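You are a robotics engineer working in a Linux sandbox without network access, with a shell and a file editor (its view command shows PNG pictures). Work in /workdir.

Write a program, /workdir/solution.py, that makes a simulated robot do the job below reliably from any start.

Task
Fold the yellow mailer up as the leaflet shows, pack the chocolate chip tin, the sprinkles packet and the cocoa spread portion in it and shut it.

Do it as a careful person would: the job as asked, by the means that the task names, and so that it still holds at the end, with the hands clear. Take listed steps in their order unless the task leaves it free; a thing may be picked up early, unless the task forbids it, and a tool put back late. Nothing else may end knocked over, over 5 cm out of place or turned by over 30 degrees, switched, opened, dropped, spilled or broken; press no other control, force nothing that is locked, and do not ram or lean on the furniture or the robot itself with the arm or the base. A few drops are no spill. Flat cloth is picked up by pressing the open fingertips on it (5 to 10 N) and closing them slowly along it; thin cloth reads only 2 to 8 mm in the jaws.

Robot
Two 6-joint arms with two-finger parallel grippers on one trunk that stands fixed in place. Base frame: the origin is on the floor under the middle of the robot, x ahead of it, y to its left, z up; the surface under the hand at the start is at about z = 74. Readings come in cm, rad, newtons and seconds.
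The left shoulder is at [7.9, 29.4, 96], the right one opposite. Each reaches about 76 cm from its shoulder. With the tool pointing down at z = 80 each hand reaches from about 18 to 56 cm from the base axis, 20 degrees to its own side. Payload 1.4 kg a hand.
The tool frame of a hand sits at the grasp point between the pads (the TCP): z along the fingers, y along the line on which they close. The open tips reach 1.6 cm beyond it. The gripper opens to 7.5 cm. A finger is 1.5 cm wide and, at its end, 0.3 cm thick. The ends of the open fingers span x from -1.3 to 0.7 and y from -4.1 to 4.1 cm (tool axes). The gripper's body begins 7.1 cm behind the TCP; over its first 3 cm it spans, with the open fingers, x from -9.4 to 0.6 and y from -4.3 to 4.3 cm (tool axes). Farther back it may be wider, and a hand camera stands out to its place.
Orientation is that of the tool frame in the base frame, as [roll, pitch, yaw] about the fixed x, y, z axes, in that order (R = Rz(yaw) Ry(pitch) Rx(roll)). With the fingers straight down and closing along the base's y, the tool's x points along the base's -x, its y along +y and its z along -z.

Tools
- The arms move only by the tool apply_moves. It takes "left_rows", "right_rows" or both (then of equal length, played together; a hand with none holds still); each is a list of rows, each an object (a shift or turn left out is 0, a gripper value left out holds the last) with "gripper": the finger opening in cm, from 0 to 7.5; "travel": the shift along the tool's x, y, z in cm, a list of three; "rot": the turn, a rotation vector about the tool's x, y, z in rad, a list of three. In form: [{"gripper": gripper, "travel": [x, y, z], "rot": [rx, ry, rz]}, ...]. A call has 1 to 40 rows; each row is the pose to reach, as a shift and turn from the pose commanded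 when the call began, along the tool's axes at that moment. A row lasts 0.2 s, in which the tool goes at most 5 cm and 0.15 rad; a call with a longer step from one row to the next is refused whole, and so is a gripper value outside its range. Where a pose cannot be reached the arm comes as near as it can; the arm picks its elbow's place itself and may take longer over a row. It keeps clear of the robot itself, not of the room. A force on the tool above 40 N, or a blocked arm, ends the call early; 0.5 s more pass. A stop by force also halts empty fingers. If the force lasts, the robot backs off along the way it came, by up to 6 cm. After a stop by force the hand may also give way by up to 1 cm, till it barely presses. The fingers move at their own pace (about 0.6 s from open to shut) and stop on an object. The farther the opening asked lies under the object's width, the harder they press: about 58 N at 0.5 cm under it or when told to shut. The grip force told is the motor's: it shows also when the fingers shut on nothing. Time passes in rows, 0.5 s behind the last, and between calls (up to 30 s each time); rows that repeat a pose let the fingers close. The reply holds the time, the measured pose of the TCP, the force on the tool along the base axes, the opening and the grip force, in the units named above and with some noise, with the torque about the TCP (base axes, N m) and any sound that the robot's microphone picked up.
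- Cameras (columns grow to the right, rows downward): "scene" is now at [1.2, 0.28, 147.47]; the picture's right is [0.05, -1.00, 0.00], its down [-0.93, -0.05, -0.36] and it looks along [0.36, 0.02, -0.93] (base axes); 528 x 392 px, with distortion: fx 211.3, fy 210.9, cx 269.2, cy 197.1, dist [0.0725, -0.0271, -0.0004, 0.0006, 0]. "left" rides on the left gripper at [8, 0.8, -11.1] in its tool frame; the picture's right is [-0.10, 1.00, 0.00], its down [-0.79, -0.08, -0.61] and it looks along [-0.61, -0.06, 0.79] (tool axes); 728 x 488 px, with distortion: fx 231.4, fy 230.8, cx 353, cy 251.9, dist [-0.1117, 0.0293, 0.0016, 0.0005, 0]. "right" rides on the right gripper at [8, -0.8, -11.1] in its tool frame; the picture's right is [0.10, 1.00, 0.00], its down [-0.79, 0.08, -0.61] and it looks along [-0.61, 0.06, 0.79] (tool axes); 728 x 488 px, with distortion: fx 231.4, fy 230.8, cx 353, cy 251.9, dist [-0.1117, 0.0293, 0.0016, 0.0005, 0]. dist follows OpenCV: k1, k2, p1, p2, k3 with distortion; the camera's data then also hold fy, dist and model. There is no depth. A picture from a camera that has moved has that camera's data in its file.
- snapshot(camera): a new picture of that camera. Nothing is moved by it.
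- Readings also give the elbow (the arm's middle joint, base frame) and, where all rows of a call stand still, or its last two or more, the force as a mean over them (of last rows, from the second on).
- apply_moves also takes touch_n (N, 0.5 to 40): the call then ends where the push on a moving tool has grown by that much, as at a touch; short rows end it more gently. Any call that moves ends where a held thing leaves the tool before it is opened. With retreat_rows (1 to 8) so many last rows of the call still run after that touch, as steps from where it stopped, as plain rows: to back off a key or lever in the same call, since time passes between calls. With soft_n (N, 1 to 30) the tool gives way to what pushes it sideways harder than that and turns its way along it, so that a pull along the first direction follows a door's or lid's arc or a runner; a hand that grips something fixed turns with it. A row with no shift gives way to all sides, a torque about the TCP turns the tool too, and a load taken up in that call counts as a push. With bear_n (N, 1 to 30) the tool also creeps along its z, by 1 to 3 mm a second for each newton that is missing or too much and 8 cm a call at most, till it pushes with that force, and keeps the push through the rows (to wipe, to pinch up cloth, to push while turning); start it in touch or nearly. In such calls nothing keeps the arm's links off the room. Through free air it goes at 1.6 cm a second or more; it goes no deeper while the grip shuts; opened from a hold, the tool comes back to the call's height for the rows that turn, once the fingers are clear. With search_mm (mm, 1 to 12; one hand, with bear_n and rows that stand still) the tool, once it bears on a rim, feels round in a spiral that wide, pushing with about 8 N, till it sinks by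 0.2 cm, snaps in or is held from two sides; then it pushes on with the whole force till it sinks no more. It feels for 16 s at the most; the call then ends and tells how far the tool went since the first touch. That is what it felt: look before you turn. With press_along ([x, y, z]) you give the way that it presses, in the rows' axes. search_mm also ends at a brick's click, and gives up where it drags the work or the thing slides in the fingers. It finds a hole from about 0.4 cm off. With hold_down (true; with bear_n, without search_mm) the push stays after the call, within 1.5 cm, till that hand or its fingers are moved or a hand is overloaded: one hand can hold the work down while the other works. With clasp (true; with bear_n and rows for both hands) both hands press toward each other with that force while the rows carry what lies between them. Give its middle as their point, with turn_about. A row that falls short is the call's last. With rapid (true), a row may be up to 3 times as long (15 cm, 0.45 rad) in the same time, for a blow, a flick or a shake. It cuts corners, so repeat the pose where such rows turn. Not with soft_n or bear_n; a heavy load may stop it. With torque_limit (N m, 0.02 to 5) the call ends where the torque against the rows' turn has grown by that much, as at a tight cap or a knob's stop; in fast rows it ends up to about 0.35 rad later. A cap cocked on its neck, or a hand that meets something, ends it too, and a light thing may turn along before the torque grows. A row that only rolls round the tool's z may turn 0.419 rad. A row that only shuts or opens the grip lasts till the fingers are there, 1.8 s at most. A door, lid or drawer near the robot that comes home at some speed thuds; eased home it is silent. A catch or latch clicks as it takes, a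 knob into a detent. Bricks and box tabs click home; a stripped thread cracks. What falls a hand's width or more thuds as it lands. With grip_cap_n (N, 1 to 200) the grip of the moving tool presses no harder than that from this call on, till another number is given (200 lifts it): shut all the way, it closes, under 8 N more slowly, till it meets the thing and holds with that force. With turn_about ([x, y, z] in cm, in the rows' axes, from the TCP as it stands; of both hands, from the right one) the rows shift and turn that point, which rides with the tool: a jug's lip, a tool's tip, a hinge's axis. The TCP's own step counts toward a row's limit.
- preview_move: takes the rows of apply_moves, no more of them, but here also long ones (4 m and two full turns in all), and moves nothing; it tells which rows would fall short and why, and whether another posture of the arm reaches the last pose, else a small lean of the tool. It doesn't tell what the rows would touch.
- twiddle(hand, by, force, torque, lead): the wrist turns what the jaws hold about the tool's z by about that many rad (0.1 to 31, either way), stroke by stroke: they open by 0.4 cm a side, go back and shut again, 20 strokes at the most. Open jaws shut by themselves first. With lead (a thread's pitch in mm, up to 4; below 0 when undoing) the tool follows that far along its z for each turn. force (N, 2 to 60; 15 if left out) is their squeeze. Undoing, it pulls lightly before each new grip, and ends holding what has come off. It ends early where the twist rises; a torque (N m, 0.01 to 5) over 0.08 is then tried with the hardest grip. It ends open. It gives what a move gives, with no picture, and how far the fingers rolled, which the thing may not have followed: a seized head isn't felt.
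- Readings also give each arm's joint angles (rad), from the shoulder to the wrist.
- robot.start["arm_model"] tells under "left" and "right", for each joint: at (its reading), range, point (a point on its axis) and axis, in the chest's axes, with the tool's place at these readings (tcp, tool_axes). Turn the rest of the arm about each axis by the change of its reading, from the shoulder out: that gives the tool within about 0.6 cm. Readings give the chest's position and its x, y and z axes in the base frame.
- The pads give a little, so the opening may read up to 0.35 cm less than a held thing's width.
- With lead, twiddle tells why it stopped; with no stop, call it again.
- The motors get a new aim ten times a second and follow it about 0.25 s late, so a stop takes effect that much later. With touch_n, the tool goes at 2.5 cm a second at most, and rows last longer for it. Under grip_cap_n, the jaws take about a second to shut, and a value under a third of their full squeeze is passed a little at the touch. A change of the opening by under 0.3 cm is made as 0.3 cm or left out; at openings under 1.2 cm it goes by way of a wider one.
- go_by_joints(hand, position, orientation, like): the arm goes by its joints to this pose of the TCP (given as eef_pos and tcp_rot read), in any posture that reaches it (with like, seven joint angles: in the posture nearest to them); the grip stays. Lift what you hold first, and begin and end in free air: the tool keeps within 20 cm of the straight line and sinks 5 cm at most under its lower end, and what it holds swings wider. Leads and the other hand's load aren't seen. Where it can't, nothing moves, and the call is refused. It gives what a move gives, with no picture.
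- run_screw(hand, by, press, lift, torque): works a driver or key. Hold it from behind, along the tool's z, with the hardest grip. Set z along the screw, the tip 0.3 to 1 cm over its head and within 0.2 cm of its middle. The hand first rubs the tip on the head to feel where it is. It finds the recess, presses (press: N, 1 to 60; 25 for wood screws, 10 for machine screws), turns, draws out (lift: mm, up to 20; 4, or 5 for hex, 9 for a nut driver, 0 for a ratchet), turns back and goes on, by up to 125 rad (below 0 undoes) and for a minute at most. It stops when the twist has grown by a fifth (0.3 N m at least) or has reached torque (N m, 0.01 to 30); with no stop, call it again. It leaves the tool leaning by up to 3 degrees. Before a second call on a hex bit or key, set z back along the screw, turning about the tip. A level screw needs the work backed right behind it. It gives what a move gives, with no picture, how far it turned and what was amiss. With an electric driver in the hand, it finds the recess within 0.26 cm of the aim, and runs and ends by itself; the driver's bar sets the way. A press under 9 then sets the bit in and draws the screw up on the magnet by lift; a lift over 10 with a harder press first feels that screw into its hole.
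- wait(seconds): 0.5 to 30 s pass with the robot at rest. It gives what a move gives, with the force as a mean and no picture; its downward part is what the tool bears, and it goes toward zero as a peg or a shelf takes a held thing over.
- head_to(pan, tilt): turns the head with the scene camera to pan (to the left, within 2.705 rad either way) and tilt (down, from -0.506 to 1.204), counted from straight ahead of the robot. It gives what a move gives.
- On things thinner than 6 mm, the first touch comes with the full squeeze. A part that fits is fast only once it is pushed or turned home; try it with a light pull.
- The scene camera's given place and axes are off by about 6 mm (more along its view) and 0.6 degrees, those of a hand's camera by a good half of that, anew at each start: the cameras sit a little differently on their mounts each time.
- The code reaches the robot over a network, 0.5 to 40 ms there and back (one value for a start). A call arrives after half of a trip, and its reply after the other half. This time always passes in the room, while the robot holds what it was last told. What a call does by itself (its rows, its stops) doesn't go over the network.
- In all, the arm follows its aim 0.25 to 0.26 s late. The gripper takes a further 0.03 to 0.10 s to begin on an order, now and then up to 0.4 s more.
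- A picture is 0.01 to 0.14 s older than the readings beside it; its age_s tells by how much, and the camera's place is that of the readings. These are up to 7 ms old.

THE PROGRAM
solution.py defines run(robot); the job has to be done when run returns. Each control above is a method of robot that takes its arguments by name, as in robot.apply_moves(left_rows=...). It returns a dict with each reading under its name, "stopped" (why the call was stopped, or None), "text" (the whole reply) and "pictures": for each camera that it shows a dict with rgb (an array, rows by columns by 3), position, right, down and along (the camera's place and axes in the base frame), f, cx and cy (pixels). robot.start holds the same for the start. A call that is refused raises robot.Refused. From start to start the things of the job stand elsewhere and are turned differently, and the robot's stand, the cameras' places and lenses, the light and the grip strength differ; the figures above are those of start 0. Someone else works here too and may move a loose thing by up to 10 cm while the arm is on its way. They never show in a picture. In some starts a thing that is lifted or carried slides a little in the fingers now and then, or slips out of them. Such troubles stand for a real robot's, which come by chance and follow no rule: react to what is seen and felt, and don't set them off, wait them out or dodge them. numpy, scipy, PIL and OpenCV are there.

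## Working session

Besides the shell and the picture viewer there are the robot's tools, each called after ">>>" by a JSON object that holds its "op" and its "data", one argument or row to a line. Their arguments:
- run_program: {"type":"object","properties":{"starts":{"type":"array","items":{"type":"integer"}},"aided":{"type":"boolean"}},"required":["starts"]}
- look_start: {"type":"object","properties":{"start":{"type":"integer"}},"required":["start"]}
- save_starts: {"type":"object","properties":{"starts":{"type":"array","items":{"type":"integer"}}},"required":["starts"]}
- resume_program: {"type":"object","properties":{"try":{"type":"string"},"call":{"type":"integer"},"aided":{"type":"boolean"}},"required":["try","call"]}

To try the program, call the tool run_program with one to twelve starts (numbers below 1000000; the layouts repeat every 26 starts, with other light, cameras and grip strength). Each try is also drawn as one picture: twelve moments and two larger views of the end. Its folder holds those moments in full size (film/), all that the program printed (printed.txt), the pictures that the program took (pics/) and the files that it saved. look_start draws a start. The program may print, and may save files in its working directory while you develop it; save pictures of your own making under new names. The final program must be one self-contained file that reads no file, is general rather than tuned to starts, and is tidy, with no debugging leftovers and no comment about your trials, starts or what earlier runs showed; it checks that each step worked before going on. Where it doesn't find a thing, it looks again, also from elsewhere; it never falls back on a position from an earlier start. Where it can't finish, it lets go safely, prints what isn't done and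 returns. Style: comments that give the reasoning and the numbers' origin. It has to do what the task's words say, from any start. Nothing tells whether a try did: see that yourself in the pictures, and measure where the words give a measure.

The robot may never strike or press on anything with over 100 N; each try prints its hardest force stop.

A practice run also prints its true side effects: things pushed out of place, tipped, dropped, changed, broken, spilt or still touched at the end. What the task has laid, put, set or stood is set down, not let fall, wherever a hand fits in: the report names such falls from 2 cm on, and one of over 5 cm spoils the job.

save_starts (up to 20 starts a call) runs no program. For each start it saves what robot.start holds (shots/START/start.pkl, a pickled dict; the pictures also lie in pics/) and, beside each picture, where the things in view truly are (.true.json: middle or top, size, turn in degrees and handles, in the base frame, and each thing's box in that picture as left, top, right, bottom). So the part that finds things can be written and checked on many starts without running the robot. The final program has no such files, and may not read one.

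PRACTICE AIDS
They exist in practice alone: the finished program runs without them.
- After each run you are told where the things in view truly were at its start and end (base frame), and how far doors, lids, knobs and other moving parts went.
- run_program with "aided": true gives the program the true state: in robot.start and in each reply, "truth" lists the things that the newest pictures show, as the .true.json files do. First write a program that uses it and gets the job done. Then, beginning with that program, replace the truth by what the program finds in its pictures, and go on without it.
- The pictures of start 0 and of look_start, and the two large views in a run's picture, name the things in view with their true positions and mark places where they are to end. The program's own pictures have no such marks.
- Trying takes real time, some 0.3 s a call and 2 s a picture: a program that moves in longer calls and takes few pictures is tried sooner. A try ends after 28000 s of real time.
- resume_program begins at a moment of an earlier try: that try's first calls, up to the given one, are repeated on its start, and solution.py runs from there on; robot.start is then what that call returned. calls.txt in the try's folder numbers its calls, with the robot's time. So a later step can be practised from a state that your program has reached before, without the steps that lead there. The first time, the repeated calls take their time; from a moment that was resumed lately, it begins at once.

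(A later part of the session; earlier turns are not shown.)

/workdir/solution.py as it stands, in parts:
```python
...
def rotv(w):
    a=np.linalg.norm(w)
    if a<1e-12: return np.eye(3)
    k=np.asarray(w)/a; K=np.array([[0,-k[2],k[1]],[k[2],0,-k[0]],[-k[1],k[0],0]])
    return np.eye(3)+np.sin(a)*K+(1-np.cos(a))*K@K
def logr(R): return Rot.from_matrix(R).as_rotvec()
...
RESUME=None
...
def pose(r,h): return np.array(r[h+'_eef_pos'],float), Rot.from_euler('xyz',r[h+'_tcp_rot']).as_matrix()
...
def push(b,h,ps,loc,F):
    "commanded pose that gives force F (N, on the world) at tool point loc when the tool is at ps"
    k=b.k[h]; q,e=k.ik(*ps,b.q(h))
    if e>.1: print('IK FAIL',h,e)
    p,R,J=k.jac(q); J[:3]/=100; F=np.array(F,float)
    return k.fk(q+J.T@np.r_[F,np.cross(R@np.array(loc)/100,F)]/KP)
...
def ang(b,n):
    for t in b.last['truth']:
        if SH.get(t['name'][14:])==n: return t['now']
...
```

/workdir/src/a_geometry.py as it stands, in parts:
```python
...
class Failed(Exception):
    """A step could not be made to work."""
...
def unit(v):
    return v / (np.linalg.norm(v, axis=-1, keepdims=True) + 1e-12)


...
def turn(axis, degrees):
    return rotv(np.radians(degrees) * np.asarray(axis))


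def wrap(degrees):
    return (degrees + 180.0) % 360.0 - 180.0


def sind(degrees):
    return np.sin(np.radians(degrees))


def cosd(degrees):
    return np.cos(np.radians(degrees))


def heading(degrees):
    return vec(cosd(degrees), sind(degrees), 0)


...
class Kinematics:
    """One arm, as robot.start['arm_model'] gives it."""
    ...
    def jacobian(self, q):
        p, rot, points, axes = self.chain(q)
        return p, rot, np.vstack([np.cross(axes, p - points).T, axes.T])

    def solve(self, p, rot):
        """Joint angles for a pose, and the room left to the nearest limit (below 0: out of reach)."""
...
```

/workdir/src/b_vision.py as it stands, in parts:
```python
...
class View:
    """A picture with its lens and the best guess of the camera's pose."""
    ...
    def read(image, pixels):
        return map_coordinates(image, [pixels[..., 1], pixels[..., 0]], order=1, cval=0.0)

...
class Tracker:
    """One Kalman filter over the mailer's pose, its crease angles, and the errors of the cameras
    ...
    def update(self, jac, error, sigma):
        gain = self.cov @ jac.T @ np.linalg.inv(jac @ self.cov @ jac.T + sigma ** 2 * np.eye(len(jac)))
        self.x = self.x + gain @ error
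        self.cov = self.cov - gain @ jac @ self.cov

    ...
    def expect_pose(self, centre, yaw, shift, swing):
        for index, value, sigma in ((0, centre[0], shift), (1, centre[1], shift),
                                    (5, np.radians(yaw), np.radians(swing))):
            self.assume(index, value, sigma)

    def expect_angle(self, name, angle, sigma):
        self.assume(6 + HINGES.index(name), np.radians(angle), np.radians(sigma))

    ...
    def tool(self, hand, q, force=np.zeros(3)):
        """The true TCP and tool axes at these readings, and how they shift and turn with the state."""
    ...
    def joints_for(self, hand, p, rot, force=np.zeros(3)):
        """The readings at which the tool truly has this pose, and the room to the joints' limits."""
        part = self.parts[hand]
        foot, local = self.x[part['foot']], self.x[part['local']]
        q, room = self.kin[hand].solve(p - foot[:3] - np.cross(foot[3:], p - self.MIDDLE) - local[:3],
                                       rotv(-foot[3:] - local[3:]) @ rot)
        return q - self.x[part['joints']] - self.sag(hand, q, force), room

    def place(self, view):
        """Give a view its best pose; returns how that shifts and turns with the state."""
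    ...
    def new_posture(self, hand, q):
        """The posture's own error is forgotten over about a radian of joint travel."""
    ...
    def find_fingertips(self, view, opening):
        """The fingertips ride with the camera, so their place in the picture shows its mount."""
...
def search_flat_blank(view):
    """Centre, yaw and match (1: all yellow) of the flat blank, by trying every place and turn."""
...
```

```bash
cd /workdir; cat > src/c_motion.py <<'E'


# ---------------------------------------------------------------- moving
TIP = vec(0.1, 0, 1.6)      # the end of the shut fingers, in tool axes
OPEN, SHUT = 7.5, 0.0


def tool_axes(camera, tilt=0.0, toward=0.0):
    """Fingers leaning `tilt` off straight down, pointing to the heading `toward`, with the camera
    as near as may be to the heading `camera`."""
    z = sind(tilt) * heading(toward) - cosd(tilt) * EZ
    x = unit(heading(camera) - z * (heading(camera) @ z))
    return np.array([x, np.cross(z, x), z]).T


class Aim:
    """A true pose of the tool, given by where one of its points is, and its push on the world."""

    def __init__(self, place, axes, point=TIP, force=(0, 0, 0)):
        self.p, self.axes, self.force = place - axes @ point, axes, np.array(force, float)

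    @property
    def tip(self):
        return self.p + self.axes @ TIP

    def shifted(self, by, force=(0, 0, 0)):
        return Aim(self.tip + by, self.axes, force=force)

    def pushing(self, force):
        return self.shifted(0, force)

    def toward(self, other, t):
        return Aim(self.tip + t * (other.tip - self.tip),
                   self.axes @ rotv(t * logr(self.axes.T @ other.axes)),
                   force=self.force + t * (other.force - self.force))


class Arms:
    """Moves the hands to true poses. The joints are springs with friction, so each command lies
    beyond its aim by the friction's lag and by the stretch that gives the wanted push."""
    STIFFNESS = vec(80, 80, 80, 10, 10, 10)     # N m per rad, from pressing on the table
    LAG = np.radians([0.3, 0.85, 0.6, 0.5, 0.5, 0.42])      # of a joint behind its last motion

    def __init__(self, robot, tracker):
        self.robot, self.tracker, self.reply = robot, tracker, robot.start
        self.command, self.aim, self.way, self.bias, self.goal = {}, {}, {}, {}, {}
        for hand in HANDS:
            self.way[hand] = np.zeros(6)
            self.start_afresh(hand)

    def joints(self, hand):
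        return np.array(self.reply[hand + '_joint angles'])[Kinematics.JOINTS]

    def opening(self, hand):
        return self.reply[hand + '_width']

    def actual(self, hand):
        force = self.aim[hand].force if hand in self.aim else np.zeros(3)
        p, rot, _ = self.tracker.tool(hand, self.joints(hand), force)
        return Aim(p, rot, np.zeros(3))

    def start_afresh(self, hand):
        """After a call that ended early, the command is about where the arm is."""
        self.goal[hand], self.bias[hand] = self.joints(hand), np.zeros(6)
        self.command[hand] = self.tracker.kin[hand].pose(self.goal[hand] + self.LAG * self.way[hand])
        self.aim[hand] = self.actual(hand)

    def room(self, hand, aims):
        """The least room to the joints' limits over these aims, in rad."""
        return min(self.tracker.joints_for(hand, aim.p, aim.axes)[1] for aim in aims)

    def command_for(self, hand, aim):
        kin = self.tracker.kin[hand]
        q, room = self.tracker.joints_for(hand, aim.p, aim.axes, aim.force)
        if room < -0.02:
            raise Failed(f'the {hand} hand cannot reach {aim.tip.round()}')
        self.way[hand] = np.clip(self.way[hand] + (q - self.goal[hand]) / np.radians(0.3), -1, 1)
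        self.goal[hand] = q
        _, rot, jac = kin.jacobian(q)
        torque = (jac[:3].T @ aim.force + jac[3:].T @ np.cross(rot @ TIP, aim.force)) / 100
        q = q + torque / self.STIFFNESS + self.LAG * self.way[hand] + self.bias[hand]
        return kin.pose(np.clip(q, kin.limits[:, 0] + 0.01, kin.limits[:, 1] - 0.01))

    def move(self, paths, step=1.5, rest=2, grip=None, **options):
        """Play paths ({hand: aim or list of aims}, lists of one length) at `step` cm a row."""
        paths = {hand: path if isinstance(path, list) else [path] for hand, path in paths.items()}
        rows = {hand: [] for hand in paths}
        for aims in zip(*paths.values()):
            count = max(max(np.linalg.norm(aim.tip - self.aim[hand].tip) / step,
                            np.linalg.norm(logr(self.aim[hand].axes.T @ aim.axes)) / 0.11,
                            np.linalg.norm(aim.force - self.aim[hand].force) / 4, 1)
                        for hand, aim in zip(paths, aims))
            count = math.ceil(count - 1e-6)
            for hand, aim in zip(paths, aims):
                rows[hand] += [self.command_for(hand, self.aim[hand].toward(aim, (i + 1) / count))
                               for i in range(count)]
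                self.aim[hand] = aim
        for hand in rows:
            rows[hand] += rows[hand][-1:] * rest
        self.play(rows, grip or {}, options)

    def play(self, rows, grip, options):
        """Send commanded poses, split so that no row and no call is too long."""
        fine, last = {hand: [] for hand in rows}, dict(self.command)
        for poses in zip(*rows.values()):
            steps = {hand: (p - last[hand][0], logr(last[hand][1].T @ rot))
                     for hand, (p, rot) in zip(rows, poses)}
            count = max(int(max(np.linalg.norm(d) / 4.8, np.linalg.norm(w) / 0.145)) + 1
                        for d, w in steps.values())
            for hand, (d, w) in steps.items():
                p, rot = last[hand]
                fine[hand] += [(p + d * t, rot @ rotv(w * t)) for t in np.arange(1, count + 1) / count]
                last[hand] = fine[hand][-1]
        total, done = len(next(iter(fine.values()))), 0
        while done < total:
            # A call's turn is a rotation vector, which must stay short of half a turn.
            count = min(40, total - done)
            while any(np.linalg.norm(logr(self.command[hand][1].T @ rot)) > 2.5
                      for hand in fine for _, rot in fine[hand][done:done + count]):
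                count -= 1
            call = {}
            for hand in fine:
                p0, rot0 = self.command[hand]
                jaws = {'gripper': float(grip[hand])} if hand in grip else {}
                call[hand + '_rows'] = [
                    {'travel': ((p - p0) @ rot0).tolist(), 'rot': logr(rot0.T @ rot).tolist(), **jaws}
                    for p, rot in fine[hand][done:done + count]]
                self.command[hand] = fine[hand][done + count - 1]
            self.reply, done = self.robot.apply_moves(**call, **options), done + count
            text = self.reply['text']
            if self.reply['stopped'] or 'out of reach' in text or 'would meet' in text:
                for hand in fine:
                    self.start_afresh(hand)
                raise Failed(self.reply['stopped'] or 'an arm fell short of its path')

    def settle(self, hand, within=0.15):
        """Nudge the joints until the fingertips are this near their aim (in free air)."""
        aim = self.aim[hand]
        for _ in range(4):
            if np.linalg.norm(self.actual(hand).tip - aim.tip) < within:
                break
            self.goal[hand] = self.tracker.joints_for(hand, aim.p, aim.axes, aim.force)[0]
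            error = self.goal[hand] - self.joints(hand)
            off = abs(error) > np.radians([0.08, 0.08, 0.08, 0.25, 0.25, 0.5])
            onward = off & (error * self.way[hand] > 0.9 * abs(error))
            self.bias[hand] = np.clip(self.bias[hand] + 0.7 * error * onward, -0.02, 0.02)
            self.way[hand] = np.where(off, np.sign(error), self.way[hand])
            self.move({hand: aim}, rest=1)

    def swing(self, targets, grip=None):
        """Go to far aims along straight lines of the joints, which no joint limit can block."""
        paths = {}
        for hand, aim in targets.items():
            q, room = self.tracker.joints_for(hand, aim.p, aim.axes)
            if room < -0.02:
                raise Failed(f'the {hand} hand cannot reach {aim.tip.round()}')
            paths[hand] = (self.goal[hand], q)
            self.bias[hand] *= 0.5
        count = max(math.ceil((abs(b - a) / vec(6, 8, 8, 10, 9, 9)).max() * 88) + 1
                    for a, b in paths.values())
        self.move({hand: [Aim(*self.tracker.tool(hand, a + (b - a) * i / count)[:2], np.zeros(3))
                          for i in range(1, count)] + [targets[hand]]
                   for hand, (a, b) in paths.items()}, step=4.5, grip=grip)

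    def set_grip(self, hand, opening, **options):
        self.move({hand: self.aim[hand]}, rest=3, grip={hand: opening}, **options)

    def view(self, camera):
        picture = self.robot.snapshot(camera=camera)['pictures'][camera]
        if camera == 'scene':
            view = View(camera, picture)
        else:
            view = View(camera, picture, (self.joints(camera), self.aim[camera].force))
            self.tracker.new_posture(camera, self.joints(camera))
        self.tracker.place(view)
        return view
E
cat > dev/harness.py <<'E'


# ---- dev harness
import pickle,base64,builtins,traceback,time
np.set_printoptions(precision=2,suppress=True,linewidth=200)
_f=open('out.txt','w',buffering=1)
def print(*a,**k): builtins.print(*a,file=_f,**k)
SH={'right front ear':('front ear',1),'left front ear':('front ear',-1),'right back ear':('back ear',1),'left back ear':('back ear',-1),'front wall':'front','back wall':'back','right outer wall':('outer',1),'left outer wall':('outer',-1),'right wall top':('rim',1),'left wall top':('rim',-1),'right inner wall':('inner',1),'left inner wall':('inner',-1),'lid':'lid','tuck flap':'flap','right lid wing':('wing',1),'left lid wing':('wing',-1)}
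def sn(k): return k if isinstance(k,str) else {'front ear':'fe','back ear':'be','outer':'o','rim':'t','inner':'i','wing':'w'}[k[0]]+'-+'[k[1]>0]
class Spy:
    def __init__(s,robot): s._r=robot; s.start=robot.start; s.n=0; s.log=[]; s.Refused=robot.Refused; s.ang={}; s.fresh=set(); s.pose=None; s.items={}; s.note(robot.start); s.job=None; s.last=robot.start
    def note(s,r):
        if r.get('truth'): s.fresh=set()
        for t in r.get('truth') or []:
            if t['name']=='yellow mailer': s.pose=(t['centre'],t['yaw'],t['tilt'])
            elif t['name'][14:] in SH and 'now' in t: s.ang[SH[t['name'][14:]]]=t['now']; s.fresh.add(SH[t['name'][14:]])
            elif 'centre' in t: s.items[t['name']]=t
    def __getattr__(s,name):
        def call(**k):
            r=getattr(s._r,name)(**k); s.n+=1; s.note(r)
            extra=[l for l in r.get('text','').split('\n') if l and not l.startswith(('t:','left_','right_','left j','right j','chest','head'))]
            if name in('apply_moves','go_by_joints') and (extra or r['stopped']): print('   !',s.n,r['stopped'],extra)
            if name=='snapshot' and s.job:
                T=s.job.tracker; c=k['camera']; A=s.job.arms
                s.log.append(dict(n=s.n,camera=c,joints=None if c=='scene' else (A.joints(c),A.aim[c].force),x=T.x.copy(),cov=T.cov.copy(),ang=dict(s.ang),fresh=set(s.fresh),pose=s.pose,items=dict(s.items),hands={h:(A.actual(h).p,A.actual(h).axes,A.opening(h)) for h in HANDS}))
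            if 't' in r: s.last=r
            return r
        return call
    def say(s,*a):
        print(f"#{s.n} t{s.last['t']:.0f}",*a,'|',s.pose,' '.join(f"{sn(k)}={v:.0f}"+('' if k in s.fresh else '?') for k,v in s.ang.items() if abs(v)>1.5))
def keep(job,label):
    r=job.robot; st=dict(n=r.n,tracker={k:v for k,v in job.tracker.__dict__.items() if k!='kin'},kin={h:job.tracker.kin[h].__dict__ for h in HANDS},
        arms={k:v for k,v in job.arms.__dict__.items() if k not in('robot','tracker','reply','aim')},aim={h:a.__dict__ for h,a in job.arms.aim.items()},
        job={k:v for k,v in job.__dict__.items() if k not in('robot','tracker','arms') and not callable(v)},spy=(r.ang,r.pose,r.items))
    pickle.dump(st,open(f'state_{r.n}.pkl','wb')); r.say('KEEP',label)
def begin(robot):
    r=Spy(robot)
    if not RESUME: job=Job(r); r.job=job; return job
    st=pickle.loads(base64.b64decode(RESUME)); r.n=st['n']; r.ang,r.pose,r.items=st['spy']; r.note(robot.start)
    def mk(c,d): o=c.__new__(c); o.__dict__.update(d); return o
    T=mk(Tracker,st['tracker']); T.kin={h:mk(Kinematics,d) for h,d in st['kin'].items()}
    A=mk(Arms,st['arms']); A.robot,A.tracker,A.reply=r,T,robot.start; A.aim={h:mk(Aim,d) for h,d in st['aim'].items()}
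    job=mk(Job,st['job']); job.robot,job.tracker,job.arms=r,T,A; r.job=job; return job
def use_truth(job,pose=False):
    r=job.robot
    for k in r.fresh: job.tracker.expect_angle(k,r.ang[k],.5)
    if pose: job.tracker.expect_pose(r.pose[0],r.pose[1],.5,1)
def est(job,*a):
    m=job.tracker.mailer(); job.robot.say(*a,'est',m.centre[:2],round(wrap(m.yaw),1),' '.join(f"{sn(k)}={v:.0f}" for k,v in m.angles.items() if abs(v)>2.5))
def tipat(job,h):
    m=job.tracker.mailer(); a=job.arms.actual(h)
    return f"{h[0]} uvz {(a.tip-m.centre)@m.axes} err {a.tip-job.arms.aim[h].tip} F {np.round(job.arms.reply[h+'_wrist_force']).astype(int)} w {job.arms.opening(h)}"
def run(robot):
    job=begin(robot)
    try: trial(job)
    except Exception: print(traceback.format_exc()[-900:])
    job.robot.say('end'); pickle.dump(job.robot.log,open('log.pkl','wb'))
E
cat > dev/build.sh <<'E'
#!/bin/sh
# dev/build.sh dev/xN.py [RUNPREFIX CALL]
cd /workdir; cat src/*.py dev/harness.py $1 > solution.py
if [ -n "$2" ]; then echo "RESUME='$(base64 -w0 runs/$2*/state_$3.pkl)'" >> solution.py; else echo "RESUME=None" >> solution.py; fi
python3 -c "import ast;ast.parse(open('solution.py').read())"
E
cat > src/e_job.py <<'E'


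# ---------------------------------------------------------------- the job
SIDE = {'left': 1, 'right': -1}
OTHER = {'left': 'right', 'right': 'left'}


class Job:
    def __init__(self, robot):
        self.robot, self.tracker = robot, Tracker(robot.start)
        self.arms = Arms(robot, self.tracker)
        self.edge = None

    @property
    def mailer(self):
        return self.tracker.mailer()

    def look(self, *cameras):
        views = [self.arms.view(camera) for camera in cameras]
        self.tracker.fit(views)
        return views

    def stand_by(self, *hands):
        """Hands up and aside, out of the head camera's view of the work."""
        self.arms.swing({hand: Aim(vec(33, 38 * SIDE[hand], 95), tool_axes(180)) for hand in hands})
E
cat > dev/x1.py <<'E'
def trial(job):
    A,T,r=job.arms,job.tracker,job.robot
    job.stand_by(*HANDS)
    v=A.view('scene'); m,c,yaw=search_flat_blank(v); T.expect_pose(c,yaw,1.5,3); T.fit([v]); est(job,'scene')
    for h in HANDS:
        s=SIDE[h]
        for p,R in ((vec(40,12*s,88),tool_axes(180)),(vec(44,8*s,81),tool_axes(90*s,35,-45*s))):
            A.swing({h:Aim(p,R)},grip={h:OPEN}); print(tipat(job,h)); v=A.view(h); print(T.find_fingertips(v,A.opening(h)),T.fit([v])); A.settle(h); print(r.n,tipat(job,h))
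        job.stand_by(h)
    keep(job,'calibrated')
    # drag test
    h='left'
    for uv,F,dyaw,dp in(((-3,0),8,-30,vec(-3,8,0)),((0,3),14,30,vec(0,0,0)),((-12.5,0),8,20,vec(0,0,0))):
        m=job.mailer; p=m.at(*uv,.08); R=tool_axes(180-dyaw/2)
        A.swing({h:Aim(p+4*EZ,R)}); job.look(h); p=job.mailer.at(*uv,.08); m=job.mailer
        A.move({h:[Aim(p+EZ*.5,R),Aim(p,R,force=-F*EZ)]},step=1); print(tipat(job,h))
        path=[Aim(p+dp*t,turn(EZ,dyaw*t)@R,force=-F*EZ) for t in np.linspace(0,1,8)[1:]]
        A.move({h:path}); print(tipat(job,h))
        c=p+dp+turn(EZ,dyaw)@(m.centre-p); r.say('want',c,m.yaw+dyaw)
        A.move({h:[A.aim[h].pushing((0,0,0)),A.aim[h].shifted(4*EZ)]}); T.expect_pose(c,m.yaw+dyaw,1.5,6); job.look(h,'scene'); est(job)
    keep(job,'dragged')
E
sh dev/build.sh dev/x1.py
```

```text
(no output)
```

>>> {"op": "run_program", "data": {
  "starts": [14],
  "aided": true
}}

```text
start 14: the program ran to its end; ended at 76 s after 43 calls; force stops 0; side effects: none; picture: runs/018_start14/film.png
truly, at the start (base frame, cm): yellow mailer middle [41.3, 7.1, 74.1], turned -93.0 degrees; chocolate chip tin middle [46.7, -20.6, 75.1], turned -16.0 degrees; yellow mailer inside top [41.7, 7.0, 74.2], turned -93.0 degrees; sprinkles packet middle [63.5, -26.5, 75.0], turned 45.0 degrees; cocoa spread portion middle [65.9, 34.0, 74.9], turned 125.0 degrees; yellow mailer left front ear middle [33.4, 19.2, 74.1], turned to -0.0 degrees (shut 90.0, open 0.0); yellow mailer left outer wall middle [41.9, 19.6, 74.1], turned to -0.0 degrees (shut 90.0, open 0.0); yellow mailer left wall top middle [42.0, 22.9, 74.1], turned to 0.0 degrees (shut 90.0, open 0.0); yellow mailer left inner wall middle [42.2, 26.1, 74.1], turned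 to 0.0 degrees (shut 90.0, open 0.0); yellow mailer front wall middle [32.8, 7.4, 74.1], turned to 0.0 degrees (shut 90.0, open 0.0); yellow mailer right front ear middle [32.4, -4.4, 74.1], turned to -0.0 degrees (shut 90.0, open 0.0); yellow mailer right inner wall middle [40.5, -11.9, 74.1], turned to 0.0 degrees (shut 90.0, open 0.0); yellow mailer right wall top middle [40.6, -8.8, 74.1], turned to 0.0 degrees (shut 90.0, open 0.0); yellow mailer right outer wall middle [40.8, -5.5, 74.1], turned to -0.0 degrees (shut 90.0, open 0.0); yellow mailer left back ear middle [50.3, 18.5, 74.1], turned to 0.0 degrees (shut 90.0, open 0.0); yellow mailer back wall middle [49.9, 6.7, 74.1], turned to -0.0 degrees (shut 90.0, open 0.0)
truly, at the end (base frame, cm): yellow mailer middle [41.8, 12.8, 74.1], turned -94.0 degrees; chocolate chip tin middle [46.7, -20.6, 75.1], turned -16.0 degrees; yellow mailer inside top [42.2, 12.7, 74.2], turned -94.0 degrees; sprinkles packet middle [63.5, -26.5, 75.0], turned 45.0 degrees; cocoa spread portion middle [65.9, 34.0, 74.9], turned 125.0 degrees; yellow mailer front wall middle [33.2, 13.4, 74.1], turned to 0.0 degrees (shut 90.0, open 0.0); yellow mailer left front ear middle [34.2, 25.1, 74.1], turned to 0.0 degrees (shut 90.0, open 0.0); yellow mailer left outer wall middle [42.7, 25.3, 74.1], turned to -0.0 degrees (shut 90.0, open 0.0); yellow mailer left wall top middle [42.9, 28.6, 74.1], turned to 0.0 degrees (shut 90.0, open 0.0); yellow mailer left inner wall middle [43.1, 31.7, 74.1], turned to 0.0 degrees (shut 90.0, open 0.0); yellow mailer left back ear middle [51.0, 24.0, 74.1], turned to 0.0 degrees (shut 90.0, open 0.0); yellow mailer back wall middle [50.4, 12.2, 74.1], turned to -0.0 degrees (shut 90.0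, open 0.0); yellow mailer right front ear middle [32.6, 1.6, 74.1], turned to 0.0 degrees (shut 90.0, open 0.0); yellow mailer right outer wall middle [40.9, 0.2, 74.1], turned to 0.0 degrees (shut 90.0, open 0.0); yellow mailer right back ear middle [49.4, 0.4, 74.1], turned to 0.0 degrees (shut 90.0, open 0.0); yellow mailer right wall top middle [40.7, -3.0, 74.1], turned to 0.0 degrees (shut 90.0, open 0.0)
truly, parts that move: yellow mailer left front ear turns from 90 (shut) to 0 (open) degrees: -0 at the start, -0 to -0 on the way, 0 at the end; yellow mailer left outer wall turns from 90 (shut) to 0 (open) degrees: -0 at the start, -0 to -0 on the way, -0 at the end; yellow mailer left wall top turns from 90 (shut) to 0 (open) degrees: 0 at the start, 0 to 0 on the way, 0 at the end; yellow mailer left inner wall turns from 90 (shut) to 0 (open) degrees: 0 at the start, 0 to 0 on the way, 0 at the end; yellow mailer front wall turns from 90 (shut) to 0 (open) degrees: 0 at the start, 0 to 0 on the way, 0 at the end; yellow mailer right front ear turns from 90 (shut) to 0 (open) degrees: -0 at the start, -0 to -0 on the way, 0 at the end; yellow mailer right inner wall turns from 90 (shut) to 0 (open) degrees: 0 at the start, 0 to 0 on the way, 0 at the end; yellow mailer right wall top turns from 90 (shut) to 0 (open) degrees: 0 at the start, 0 to 0 on the way, 0 at the end
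```

```bash
cd /workdir; cat > dev/o.sh <<'E'
#!/bin/sh
cd /workdir; for d in $(ls -d runs/* | tail -${1:-1}); do echo "== $d"; cat $d/out.txt; done
E
sh dev/o.sh
```

```text
== runs/018_start14
#2 t4 scene est [41.03  6.31] -92.3  | ([41.3, 7.1, 74.1], -93.0, 0) 
l uvz [-5.44 -1.35 13.72] err [-0.1  -0.2  -0.21] F [-2  2  0] w 7.5
True 247
8 l uvz [-4.81 -1.56 13.83] err [-0.03  0.19 -0.09] F [ 3 -2  0] w 7.5
l uvz [-0.68  2.59  7.01] err [-0.05 -0.1   0.09] F [ 2 -1  0] w 7.5
True 145
12 l uvz [-0.8   2.62  6.89] err [ 0.06 -0.01 -0.03] F [-2  1  0] w 7.5
r uvz [19.21 -0.5  13.89] err [ 0.09  0.12 -0.03] F [ 0 -1  0] w 7.5
False 220
15 r uvz [19.42 -0.51 14.06] err [0.01 0.02 0.14] F [ 0 -1  0] w 7.5
r uvz [15.22  3.05  6.78] err [-0.25  0.06 -0.15] F [ 2  1 -1] w 7.5
True 248
21 r uvz [15.3   3.51  6.96] err [ 0.02 -0.07  0.03] F [-3 -2  2] w 7.5
#22 t47 KEEP calibrated | ([41.3, 7.1, 74.1], -93.0, 0) 
l uvz [-2.95 -0.34 -0.05] err [-0.34 -0.03 -0.13] F [ 0  1 12] w 7.48
l uvz [-9.61 -2.22  0.05] err [ 1.07 -1.3  -0.02] F [ 1 -2  4] w 7.48
#26 t55 want [36.73 15.84 74.08] -122.53437878962362 | ([40.9, 12.5, 74.1], -99.0, 0) 
#29 t57 est [40.57 13.02] -99.2  | ([40.8, 12.6, 74.1], -99.0, 0) 
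l uvz [ 0.11  2.73 -0.04] err [-0.28 -0.07 -0.12] F [ 0  2 16] w 7.5
l uvz [0.05 2.9  0.05] err [-0.11 -0.03 -0.03] F [ 2 -2 13] w 7.5
#33 t64 want [40.75 11.43 74.08] -69.24544262043518 | ([41.0, 12.5, 74.1], -98.0, 0) 
#36 t67 est [42.03  7.75] -70.2  | ([41.0, 12.5, 74.1], -98.0, 0) 
l uvz [-12.85  -0.12  -0.06] err [-0.23  0.29 -0.14] F [-1  0 10] w 7.5
l uvz [-12.75  -0.56  -0.06] err [-0.61  0.04 -0.14] F [0 0 4] w 7.5
#40 t74 want [45.75  9.9  74.08] -50.23927706999119 | ([41.8, 12.8, 74.1], -94.0, 0) 
#43 t76 est [45.71  9.14] -56.1  | ([41.8, 12.8, 74.1], -94.0, 0) 
#43 t76 KEEP dragged | ([41.8, 12.8, 74.1], -94.0, 0) 
#43 t76 end | ([41.8, 12.8, 74.1], -94.0, 0) 
```

```bash
cd /workdir
cat > dev/x2.py <<'E'
def refind(job,*hands):
    A,T=job.arms,job.tracker
    job.stand_by(*hands); v=A.view('scene'); m,c,yaw=search_flat_blank(v); T.expect_pose(c,yaw,1.5,3); T.fit([v]); est(job,round(m,2))
def trial(job):
    A,T,r=job.arms,job.tracker,job.robot
    h='left'
    for uv,F,dp,w,R in(((-3,0),4,vec(0,-8,0),OPEN,tool_axes(180)),((-8,0),10,vec(0,8,0),OPEN,tool_axes(180)),((-3,0),6,vec(0,-7,0),SHUT,tool_axes(180,35,-70))):
        p=job.mailer.at(*uv,.08)
        A.swing({h:Aim(p+3*EZ,R)},grip={h:w}); job.look(h); p=job.mailer.at(*uv,.08); m=job.mailer
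        A.move({h:[Aim(p+EZ*.5,R),Aim(p,R,force=-F*EZ)]},step=1); print(tipat(job,h))
        f=F*(.5*unit(dp)-EZ)
        A.move({h:[Aim(p+dp*.1,R,force=f),Aim(p+dp,R,force=f)]}); print(tipat(job,h)); r.say('want',m.centre+dp)
        A.move({h:[A.aim[h].pushing((0,0,0)),A.aim[h].shifted(4*EZ)]}); refind(job,h)
    for F,rad,dyaw in((5,13,30),(8,18,-30)):
        m=job.mailer; c=m.at(0,0,.08); P={h:m.at(-rad*SIDE[h],0,.08) for h in HANDS}; R={h:tool_axes(180,35,-50*SIDE[h]) for h in HANDS}
        A.swing({h:Aim(P[h]+3*EZ,R[h]) for h in HANDS},grip={h:SHUT for h in HANDS})
        A.move({h:[Aim(P[h]+.5*EZ,R[h]),Aim(P[h],R[h],force=-F*EZ)] for h in HANDS},step=1)
        A.move({h:[Aim(c+turn(EZ,dyaw*t)@(P[h]-c),R[h],force=F*(.5*np.sign(dyaw)*unit(np.cross(EZ,turn(EZ,dyaw*t)@(P[h]-c)))-EZ)) for t in np.linspace(0,1,8)[1:]] for h in HANDS})
        for h in HANDS: print(tipat(job,h))
        r.say('want',c,m.yaw+dyaw)
        A.move({h:[A.aim[h].pushing((0,0,0)),A.aim[h].shifted(4*EZ)] for h in HANDS}); refind(job,*HANDS)
E
sh dev/build.sh dev/x2.py 018 22
```

```text
(no output)
```

>>> {"op": "resume_program", "data": {
  "try": "runs/018_start14",
  "call": 22,
  "aided": true
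}}

```text
start 14: the program ran to its end; ended at 114 s after 33 calls; force stops 0; side effects: none; picture: runs/019_start14/film.png
truly, at the start (base frame, cm): yellow mailer middle [41.3, 7.1, 74.1], turned -93.0 degrees; chocolate chip tin middle [46.7, -20.6, 75.1], turned -16.0 degrees; yellow mailer inside top [41.7, 7.0, 74.2], turned -93.0 degrees; sprinkles packet middle [63.5, -26.5, 75.0], turned 45.0 degrees; cocoa spread portion middle [65.9, 34.0, 74.9], turned 125.0 degrees; yellow mailer left front ear middle [33.4, 19.2, 74.1], turned to -0.0 degrees (shut 90.0, open 0.0); yellow mailer left outer wall middle [41.9, 19.6, 74.1], turned to -0.0 degrees (shut 90.0, open 0.0); yellow mailer left wall top middle [42.0, 22.9, 74.1], turned to 0.0 degrees (shut 90.0, open 0.0); yellow mailer left inner wall middle [42.2, 26.1, 74.1], turned to 0.0 degrees (shut 90.0, open 0.0); yellow mailer front wall middle [32.8, 7.4, 74.1], turned to 0.0 degrees (shut 90.0, open 0.0); yellow mailer right front ear middle [32.4, -4.4, 74.1], turned to -0.0 degrees (shut 90.0, open 0.0); yellow mailer right inner wall middle [40.5, -11.9, 74.1], turned to 0.0 degrees (shut 90.0, open 0.0); yellow mailer right wall top middle [40.6, -8.8, 74.1], turned to 0.0 degrees (shut 90.0, open 0.0); yellow mailer right outer wall middle [40.8, -5.5, 74.1], turned to -0.0 degrees (shut 90.0, open 0.0); yellow mailer left back ear middle [50.3, 18.5, 74.1], turned to 0.0 degrees (shut 90.0, open 0.0); yellow mailer back wall middle [49.9, 6.7, 74.1], turned to -0.0 degrees (shut 90.0, open 0.0)
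truly, at the end (base frame, cm): yellow mailer middle [43.2, 2.5, 74.1], turned -90.0 degrees; chocolate chip tin middle [46.7, -22.0, 75.1], turned -7.0 degrees; yellow mailer inside top [43.6, 2.5, 74.2], turned -90.0 degrees; sprinkles packet middle [63.5, -26.5, 75.0], turned 45.0 degrees; cocoa spread portion middle [65.9, 34.0, 74.9], turned 125.0 degrees; yellow mailer left inner wall middle [43.2, 21.6, 74.1], turned to 0.1 degrees (shut 90.0, open 0.0); yellow mailer left wall top middle [43.2, 18.4, 74.1], turned to -0.0 degrees (shut 90.0, open 0.0); yellow mailer left front ear middle [34.7, 14.4, 74.1], turned to 0.1 degrees (shut 90.0, open 0.0); yellow mailer right inner wall middle [43.2, -16.5, 74.1], turned to 0.1 degrees (shut 90.0, open 0.0); yellow mailer left outer wall middle [43.2, 15.1, 74.1], turned to -0.0 degrees (shut 90.0, open 0.0); yellow mailer right wall top middle [43.2, -13.3, 74.1], turned to -0.1 degrees (shut 90.0, open 0.0); yellow mailer right front ear middle [34.7, -9.3, 74.1], turned to 0.1 degrees (shut 90.0, open 0.0); yellow mailer left back ear middle [51.6, 14.4, 74.1], turned to 0.0 degrees (shut 90.0, open 0.0); yellow mailer right outer wall middle [43.2, -10.1, 74.1], turned to -0.0 degrees (shut 90.0, open 0.0); hand tracker middle [65.8, -50.5, 80.2], turned -90.0 degrees; red tracker dock middle [65.8, -50.5, 76.9], turned -90.0 degrees
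truly, parts that move: yellow mailer left front ear turns from 90 (shut) to 0 (open) degrees: -0 at the start, -0 to 0.1 on the way, 0.1 at the end; yellow mailer left outer wall turns from 90 (shut) to 0 (open) degrees: -0 at the start, -0 to -0 on the way, -0 at the end; yellow mailer left wall top turns from 90 (shut) to 0 (open) degrees: 0 at the start, -0.1 to 0.2 on the way, -0 at the end; yellow mailer left inner wall turns from 90 (shut) to 0 (open) degrees: 0 at the start, 0 to 0.1 on the way, 0.1 at the end; yellow mailer front wall turns from 90 (shut) to 0 (open) degrees: 0 at the start, 0 to 0.1 on the way, 0.1 at the end; yellow mailer right front ear turns from 90 (shut) to 0 (open) degrees: -0 at the start, -0 to 0.1 on the way, 0.1 at the end; yellow mailer right inner wall turns from 90 (shut) to 0 (open) degrees: 0 at the start, 0 to 0.1 on the way, 0.1 at the end; yellow mailer right wall top turns from 90 (shut) to 0 (open) degrees: 0 at the start, -0.1 to 0.1 on the way, -0.1 at the end
```

```bash
cd /workdir; sh dev/o.sh
```

```text
== runs/019_start14
l uvz [-2.87 -0.23 -0.01] err [-0.24 -0.12 -0.09] F [1 0 6] w 7.5
l uvz [5.1  0.48 0.02] err [ 0.12 -0.11 -0.07] F [-4  3  3] w 7.5
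#26 t54 want [41.22 -0.63 74.08] | ([41.4, 3.1, 74.1], -91.0, 0) 
#29 t60 0.54 est [41.25  3.45] -91.5  | ([41.4, 3.1, 74.1], -91.0, 0) 
l uvz [-7.92 -0.25 -0.01] err [-0.25 -0.08 -0.09] F [ 0  1 12] w 7.5
l uvz [-16.28   0.27  -0.04] err [ 0.49  0.27 -0.12] F [ 2 -4  8] w 7.5
#33 t68 want [41.24 11.48 74.08] | ([41.8, 10.0, 74.1], -93.0, 0) 
#36 t73 0.52 est [41.69 10.25] -92.9  | ([41.8, 10.0, 74.1], -93.0, 0) 
l uvz [-3.06 -0.48  0.01] err [-0.48  0.08 -0.07] F [-1  2 10] w 0.0
l uvz [4.2  0.54 0.11] err [ 0.17 -0.22  0.03] F [-1  3  6] w 0.0
#40 t80 want [41.65  3.28 74.08] | ([42.4, 2.9, 74.1], -90.0, 0) 
#43 t86 0.53 est [42.25  3.28] -90.3  | ([42.4, 2.9, 74.1], -90.0, 0) 
l uvz [-11.19  -6.91   0.07] err [-0.41 -0.07 -0.  ] F [3 2 3] w 0.0
r uvz [11.54  6.84  0.14] err [ 0.34 -0.29  0.05] F [-3 -3  4] w 0.0
#46 t94 want [42.25  3.28 74.16] -60.33098568055284 | ([42.8, 3.3, 74.1], -63.0, 0) 
#49 t100 0.51 est [42.63  3.6 ] -63.4  | ([42.8, 3.3, 74.1], -63.0, 0) 
l uvz [-15.75   9.97   0.05] err [ 0.8   0.58 -0.03] F [-5  0  5] w 0.0
r uvz [15.67 -9.46  0.11] err [-0.37 -0.28  0.04] F [ 4 -1  8] w 0.0
#52 t108 want [42.63  3.6  74.16] -93.35593164929367 | ([43.1, 2.5, 74.1], -90.0, 0) 
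#55 t114 0.53 est [43.02  2.89] -89.9  | ([43.2, 2.5, 74.1], -90.0, 0) 
#55 t114 end | ([43.2, 2.5, 74.1], -90.0, 0) 
```

```bash
cd /workdir
cat > dev/x3.py <<'E'
def trial(job):
    A,T,r=job.arms,job.tracker,job.robot
    rng=np.random.default_rng(1); out=[]
    for i in range(160):
        if i%40==0: A.swing({h:Aim(vec(40,24*SIDE[h],88),tool_axes(180)) for h in HANDS},grip={h:(OPEN if i>=120 else SHUT) for h in HANDS})
        while 1:
            R={h:tool_axes(180+SIDE[h]*rng.uniform(-110,20),rng.uniform(0,55),-SIDE[h]*rng.uniform(0,110)) for h in HANDS}
            c=vec(rng.uniform(36,48),rng.uniform(-5,5),86); d=vec(rng.uniform(-8,8),0,rng.uniform(-3,3))
            P={h:[Aim(c+SIDE[h]*(d/2+EY*y),R[h]) for y in np.linspace(14,-1,26)] for h in HANDS}
            if all(min(T.kin[h].solve(a.p,a.axes)[1] for a in P[h][::5])>.1 for h in HANDS): break
        rows={}
        for h in HANDS:
            p0,R0=A.command[h]; rows[h+'_rows']=[dict(travel=((a.p-p0)@R0).tolist(),rot=logr(R0.T@a.axes).tolist()) for a in P[h]]
        try: t=r.preview_move(**rows)
        except r.Refused as e: print('refused',e); continue
        t={k:v for k,v in t.items() if k!='pictures'}
        if i<3: print({k:v for k,v in t.items() if not k.startswith(('left','right','chest','head','truth'))})
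        out.append((t,{h:[(a.p,a.axes) for a in P[h]] for h in HANDS},i>=120))
    pickle.dump(out,open('guard.pkl','wb'))
E
sh dev/build.sh dev/x3.py 018 22
```

```text
(no output)
```

>>> {"op": "resume_program", "data": {
  "try": "runs/018_start14",
  "call": 22
}}

```text
start 14: the program ran to its end; ended at 60 s after 164 calls; force stops 0; side effects: none; picture: runs/020_start14/film.png
truly, at the start (base frame, cm): yellow mailer middle [41.3, 7.1, 74.1], turned -93.0 degrees; chocolate chip tin middle [46.7, -20.6, 75.1], turned -16.0 degrees; yellow mailer inside top [41.7, 7.0, 74.2], turned -93.0 degrees; sprinkles packet middle [63.5, -26.5, 75.0], turned 45.0 degrees; cocoa spread portion middle [65.9, 34.0, 74.9], turned 125.0 degrees; yellow mailer left front ear middle [33.4, 19.2, 74.1], turned to -0.0 degrees (shut 90.0, open 0.0); yellow mailer left outer wall middle [41.9, 19.6, 74.1], turned to -0.0 degrees (shut 90.0, open 0.0); yellow mailer left wall top middle [42.0, 22.9, 74.1], turned to 0.0 degrees (shut 90.0, open 0.0); yellow mailer left inner wall middle [42.2, 26.1, 74.1], turned to 0.0 degrees (shut 90.0, open 0.0); yellow mailer front wall middle [32.8, 7.4, 74.1], turned to 0.0 degrees (shut 90.0, open 0.0); yellow mailer right front ear middle [32.4, -4.4, 74.1], turned to -0.0 degrees (shut 90.0, open 0.0); yellow mailer right inner wall middle [40.5, -11.9, 74.1], turned to 0.0 degrees (shut 90.0, open 0.0); yellow mailer right wall top middle [40.6, -8.8, 74.1], turned to 0.0 degrees (shut 90.0, open 0.0); yellow mailer right outer wall middle [40.8, -5.5, 74.1], turned to -0.0 degrees (shut 90.0, open 0.0); yellow mailer left back ear middle [50.3, 18.5, 74.1], turned to 0.0 degrees (shut 90.0, open 0.0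); yellow mailer back wall middle [49.9, 6.7, 74.1], turned to -0.0 degrees (shut 90.0, open 0.0)
truly, at the end (base frame, cm): yellow mailer middle [41.3, 7.1, 74.1], turned -93.0 degrees; chocolate chip tin middle [46.7, -20.6, 75.1], turned -16.0 degrees; yellow mailer inside top [41.7, 7.0, 74.2], turned -93.0 degrees; sprinkles packet middle [63.5, -26.5, 75.0], turned 45.0 degrees; cocoa spread portion middle [65.9, 34.0, 74.9], turned 125.0 degrees; yellow mailer left wall top middle [42.0, 22.9, 74.1], turned to 0.0 degrees (shut 90.0, open 0.0); yellow mailer left inner wall middle [42.2, 26.1, 74.1], turned to 0.0 degrees (shut 90.0, open 0.0); yellow mailer left outer wall middle [41.9, 19.6, 74.1], turned to -0.0 degrees (shut 90.0, open 0.0); yellow mailer left front ear middle [33.4, 19.2, 74.1], turned to -0.0 degrees (shut 90.0, open 0.0); yellow mailer left back ear middle [50.3, 18.5, 74.1], turned to 0.0 degrees (shut 90.0, open 0.0); yellow mailer right inner wall middle [40.5, -11.9, 74.1], turned to 0.0 degrees (shut 90.0, open 0.0); yellow mailer right wall top middle [40.6, -8.8, 74.1], turned to 0.0 degrees (shut 90.0, open 0.0); yellow mailer front wall middle [32.8, 7.4, 74.1], turned to 0.0 degrees (shut 90.0, open 0.0); yellow mailer right outer wall middle [40.8, -5.5, 74.1], turned to -0.0 degrees (shut 90.0, open 0.0); yellow mailer back wall middle [49.9, 6.7, 74.1], turned to -0.0 degrees (shut 90.0, open 0.0); yellow mailer left lid wing middle [59.0, 17.3, 74.1], turned to 0.0 degrees (shut 90.0, open 0.0)
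truly, parts that move: yellow mailer left front ear turns from 90 (shut) to 0 (open) degrees: -0 at the start, -0 to -0 on the way, -0 at the end; yellow mailer left outer wall turns from 90 (shut) to 0 (open) degrees: -0 at the start, -0 to -0 on the way, -0 at the end; yellow mailer left wall top turns from 90 (shut) to 0 (open) degrees: 0 at the start, 0 to 0 on the way, 0 at the end; yellow mailer left inner wall turns from 90 (shut) to 0 (open) degrees: 0 at the start, 0 to 0 on the way, 0 at the end; yellow mailer front wall turns from 90 (shut) to 0 (open) degrees: 0 at the start, 0 to 0 on the way, 0 at the end; yellow mailer right front ear turns from 90 (shut) to 0 (open) degrees: -0 at the start, -0 to -0 on the way, -0 at the end; yellow mailer right inner wall turns from 90 (shut) to 0 (open) degrees: 0 at the start, 0 to 0 on the way, 0 at the end; yellow mailer right wall top turns from 90 (shut) to 0 (open) degrees: 0 at the start, 0 to 0 on the way, 0 at the end
```

```bash
cd /workdir; sh dev/o.sh | cut -c1-1200
```

```text
== runs/020_start14
{'stopped': None, 'text': 'every row is in reach', 'every row is in reach': ''}
{'stopped': None, 'text': 'every row is in reach', 'every row is in reach': ''}
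{'stopped': None, 'text': 'every row is in reach', 'every row is in reach': ''}
#186 t58 end | ([41.3, 7.1, 74.1], -93.0, 0) 
```

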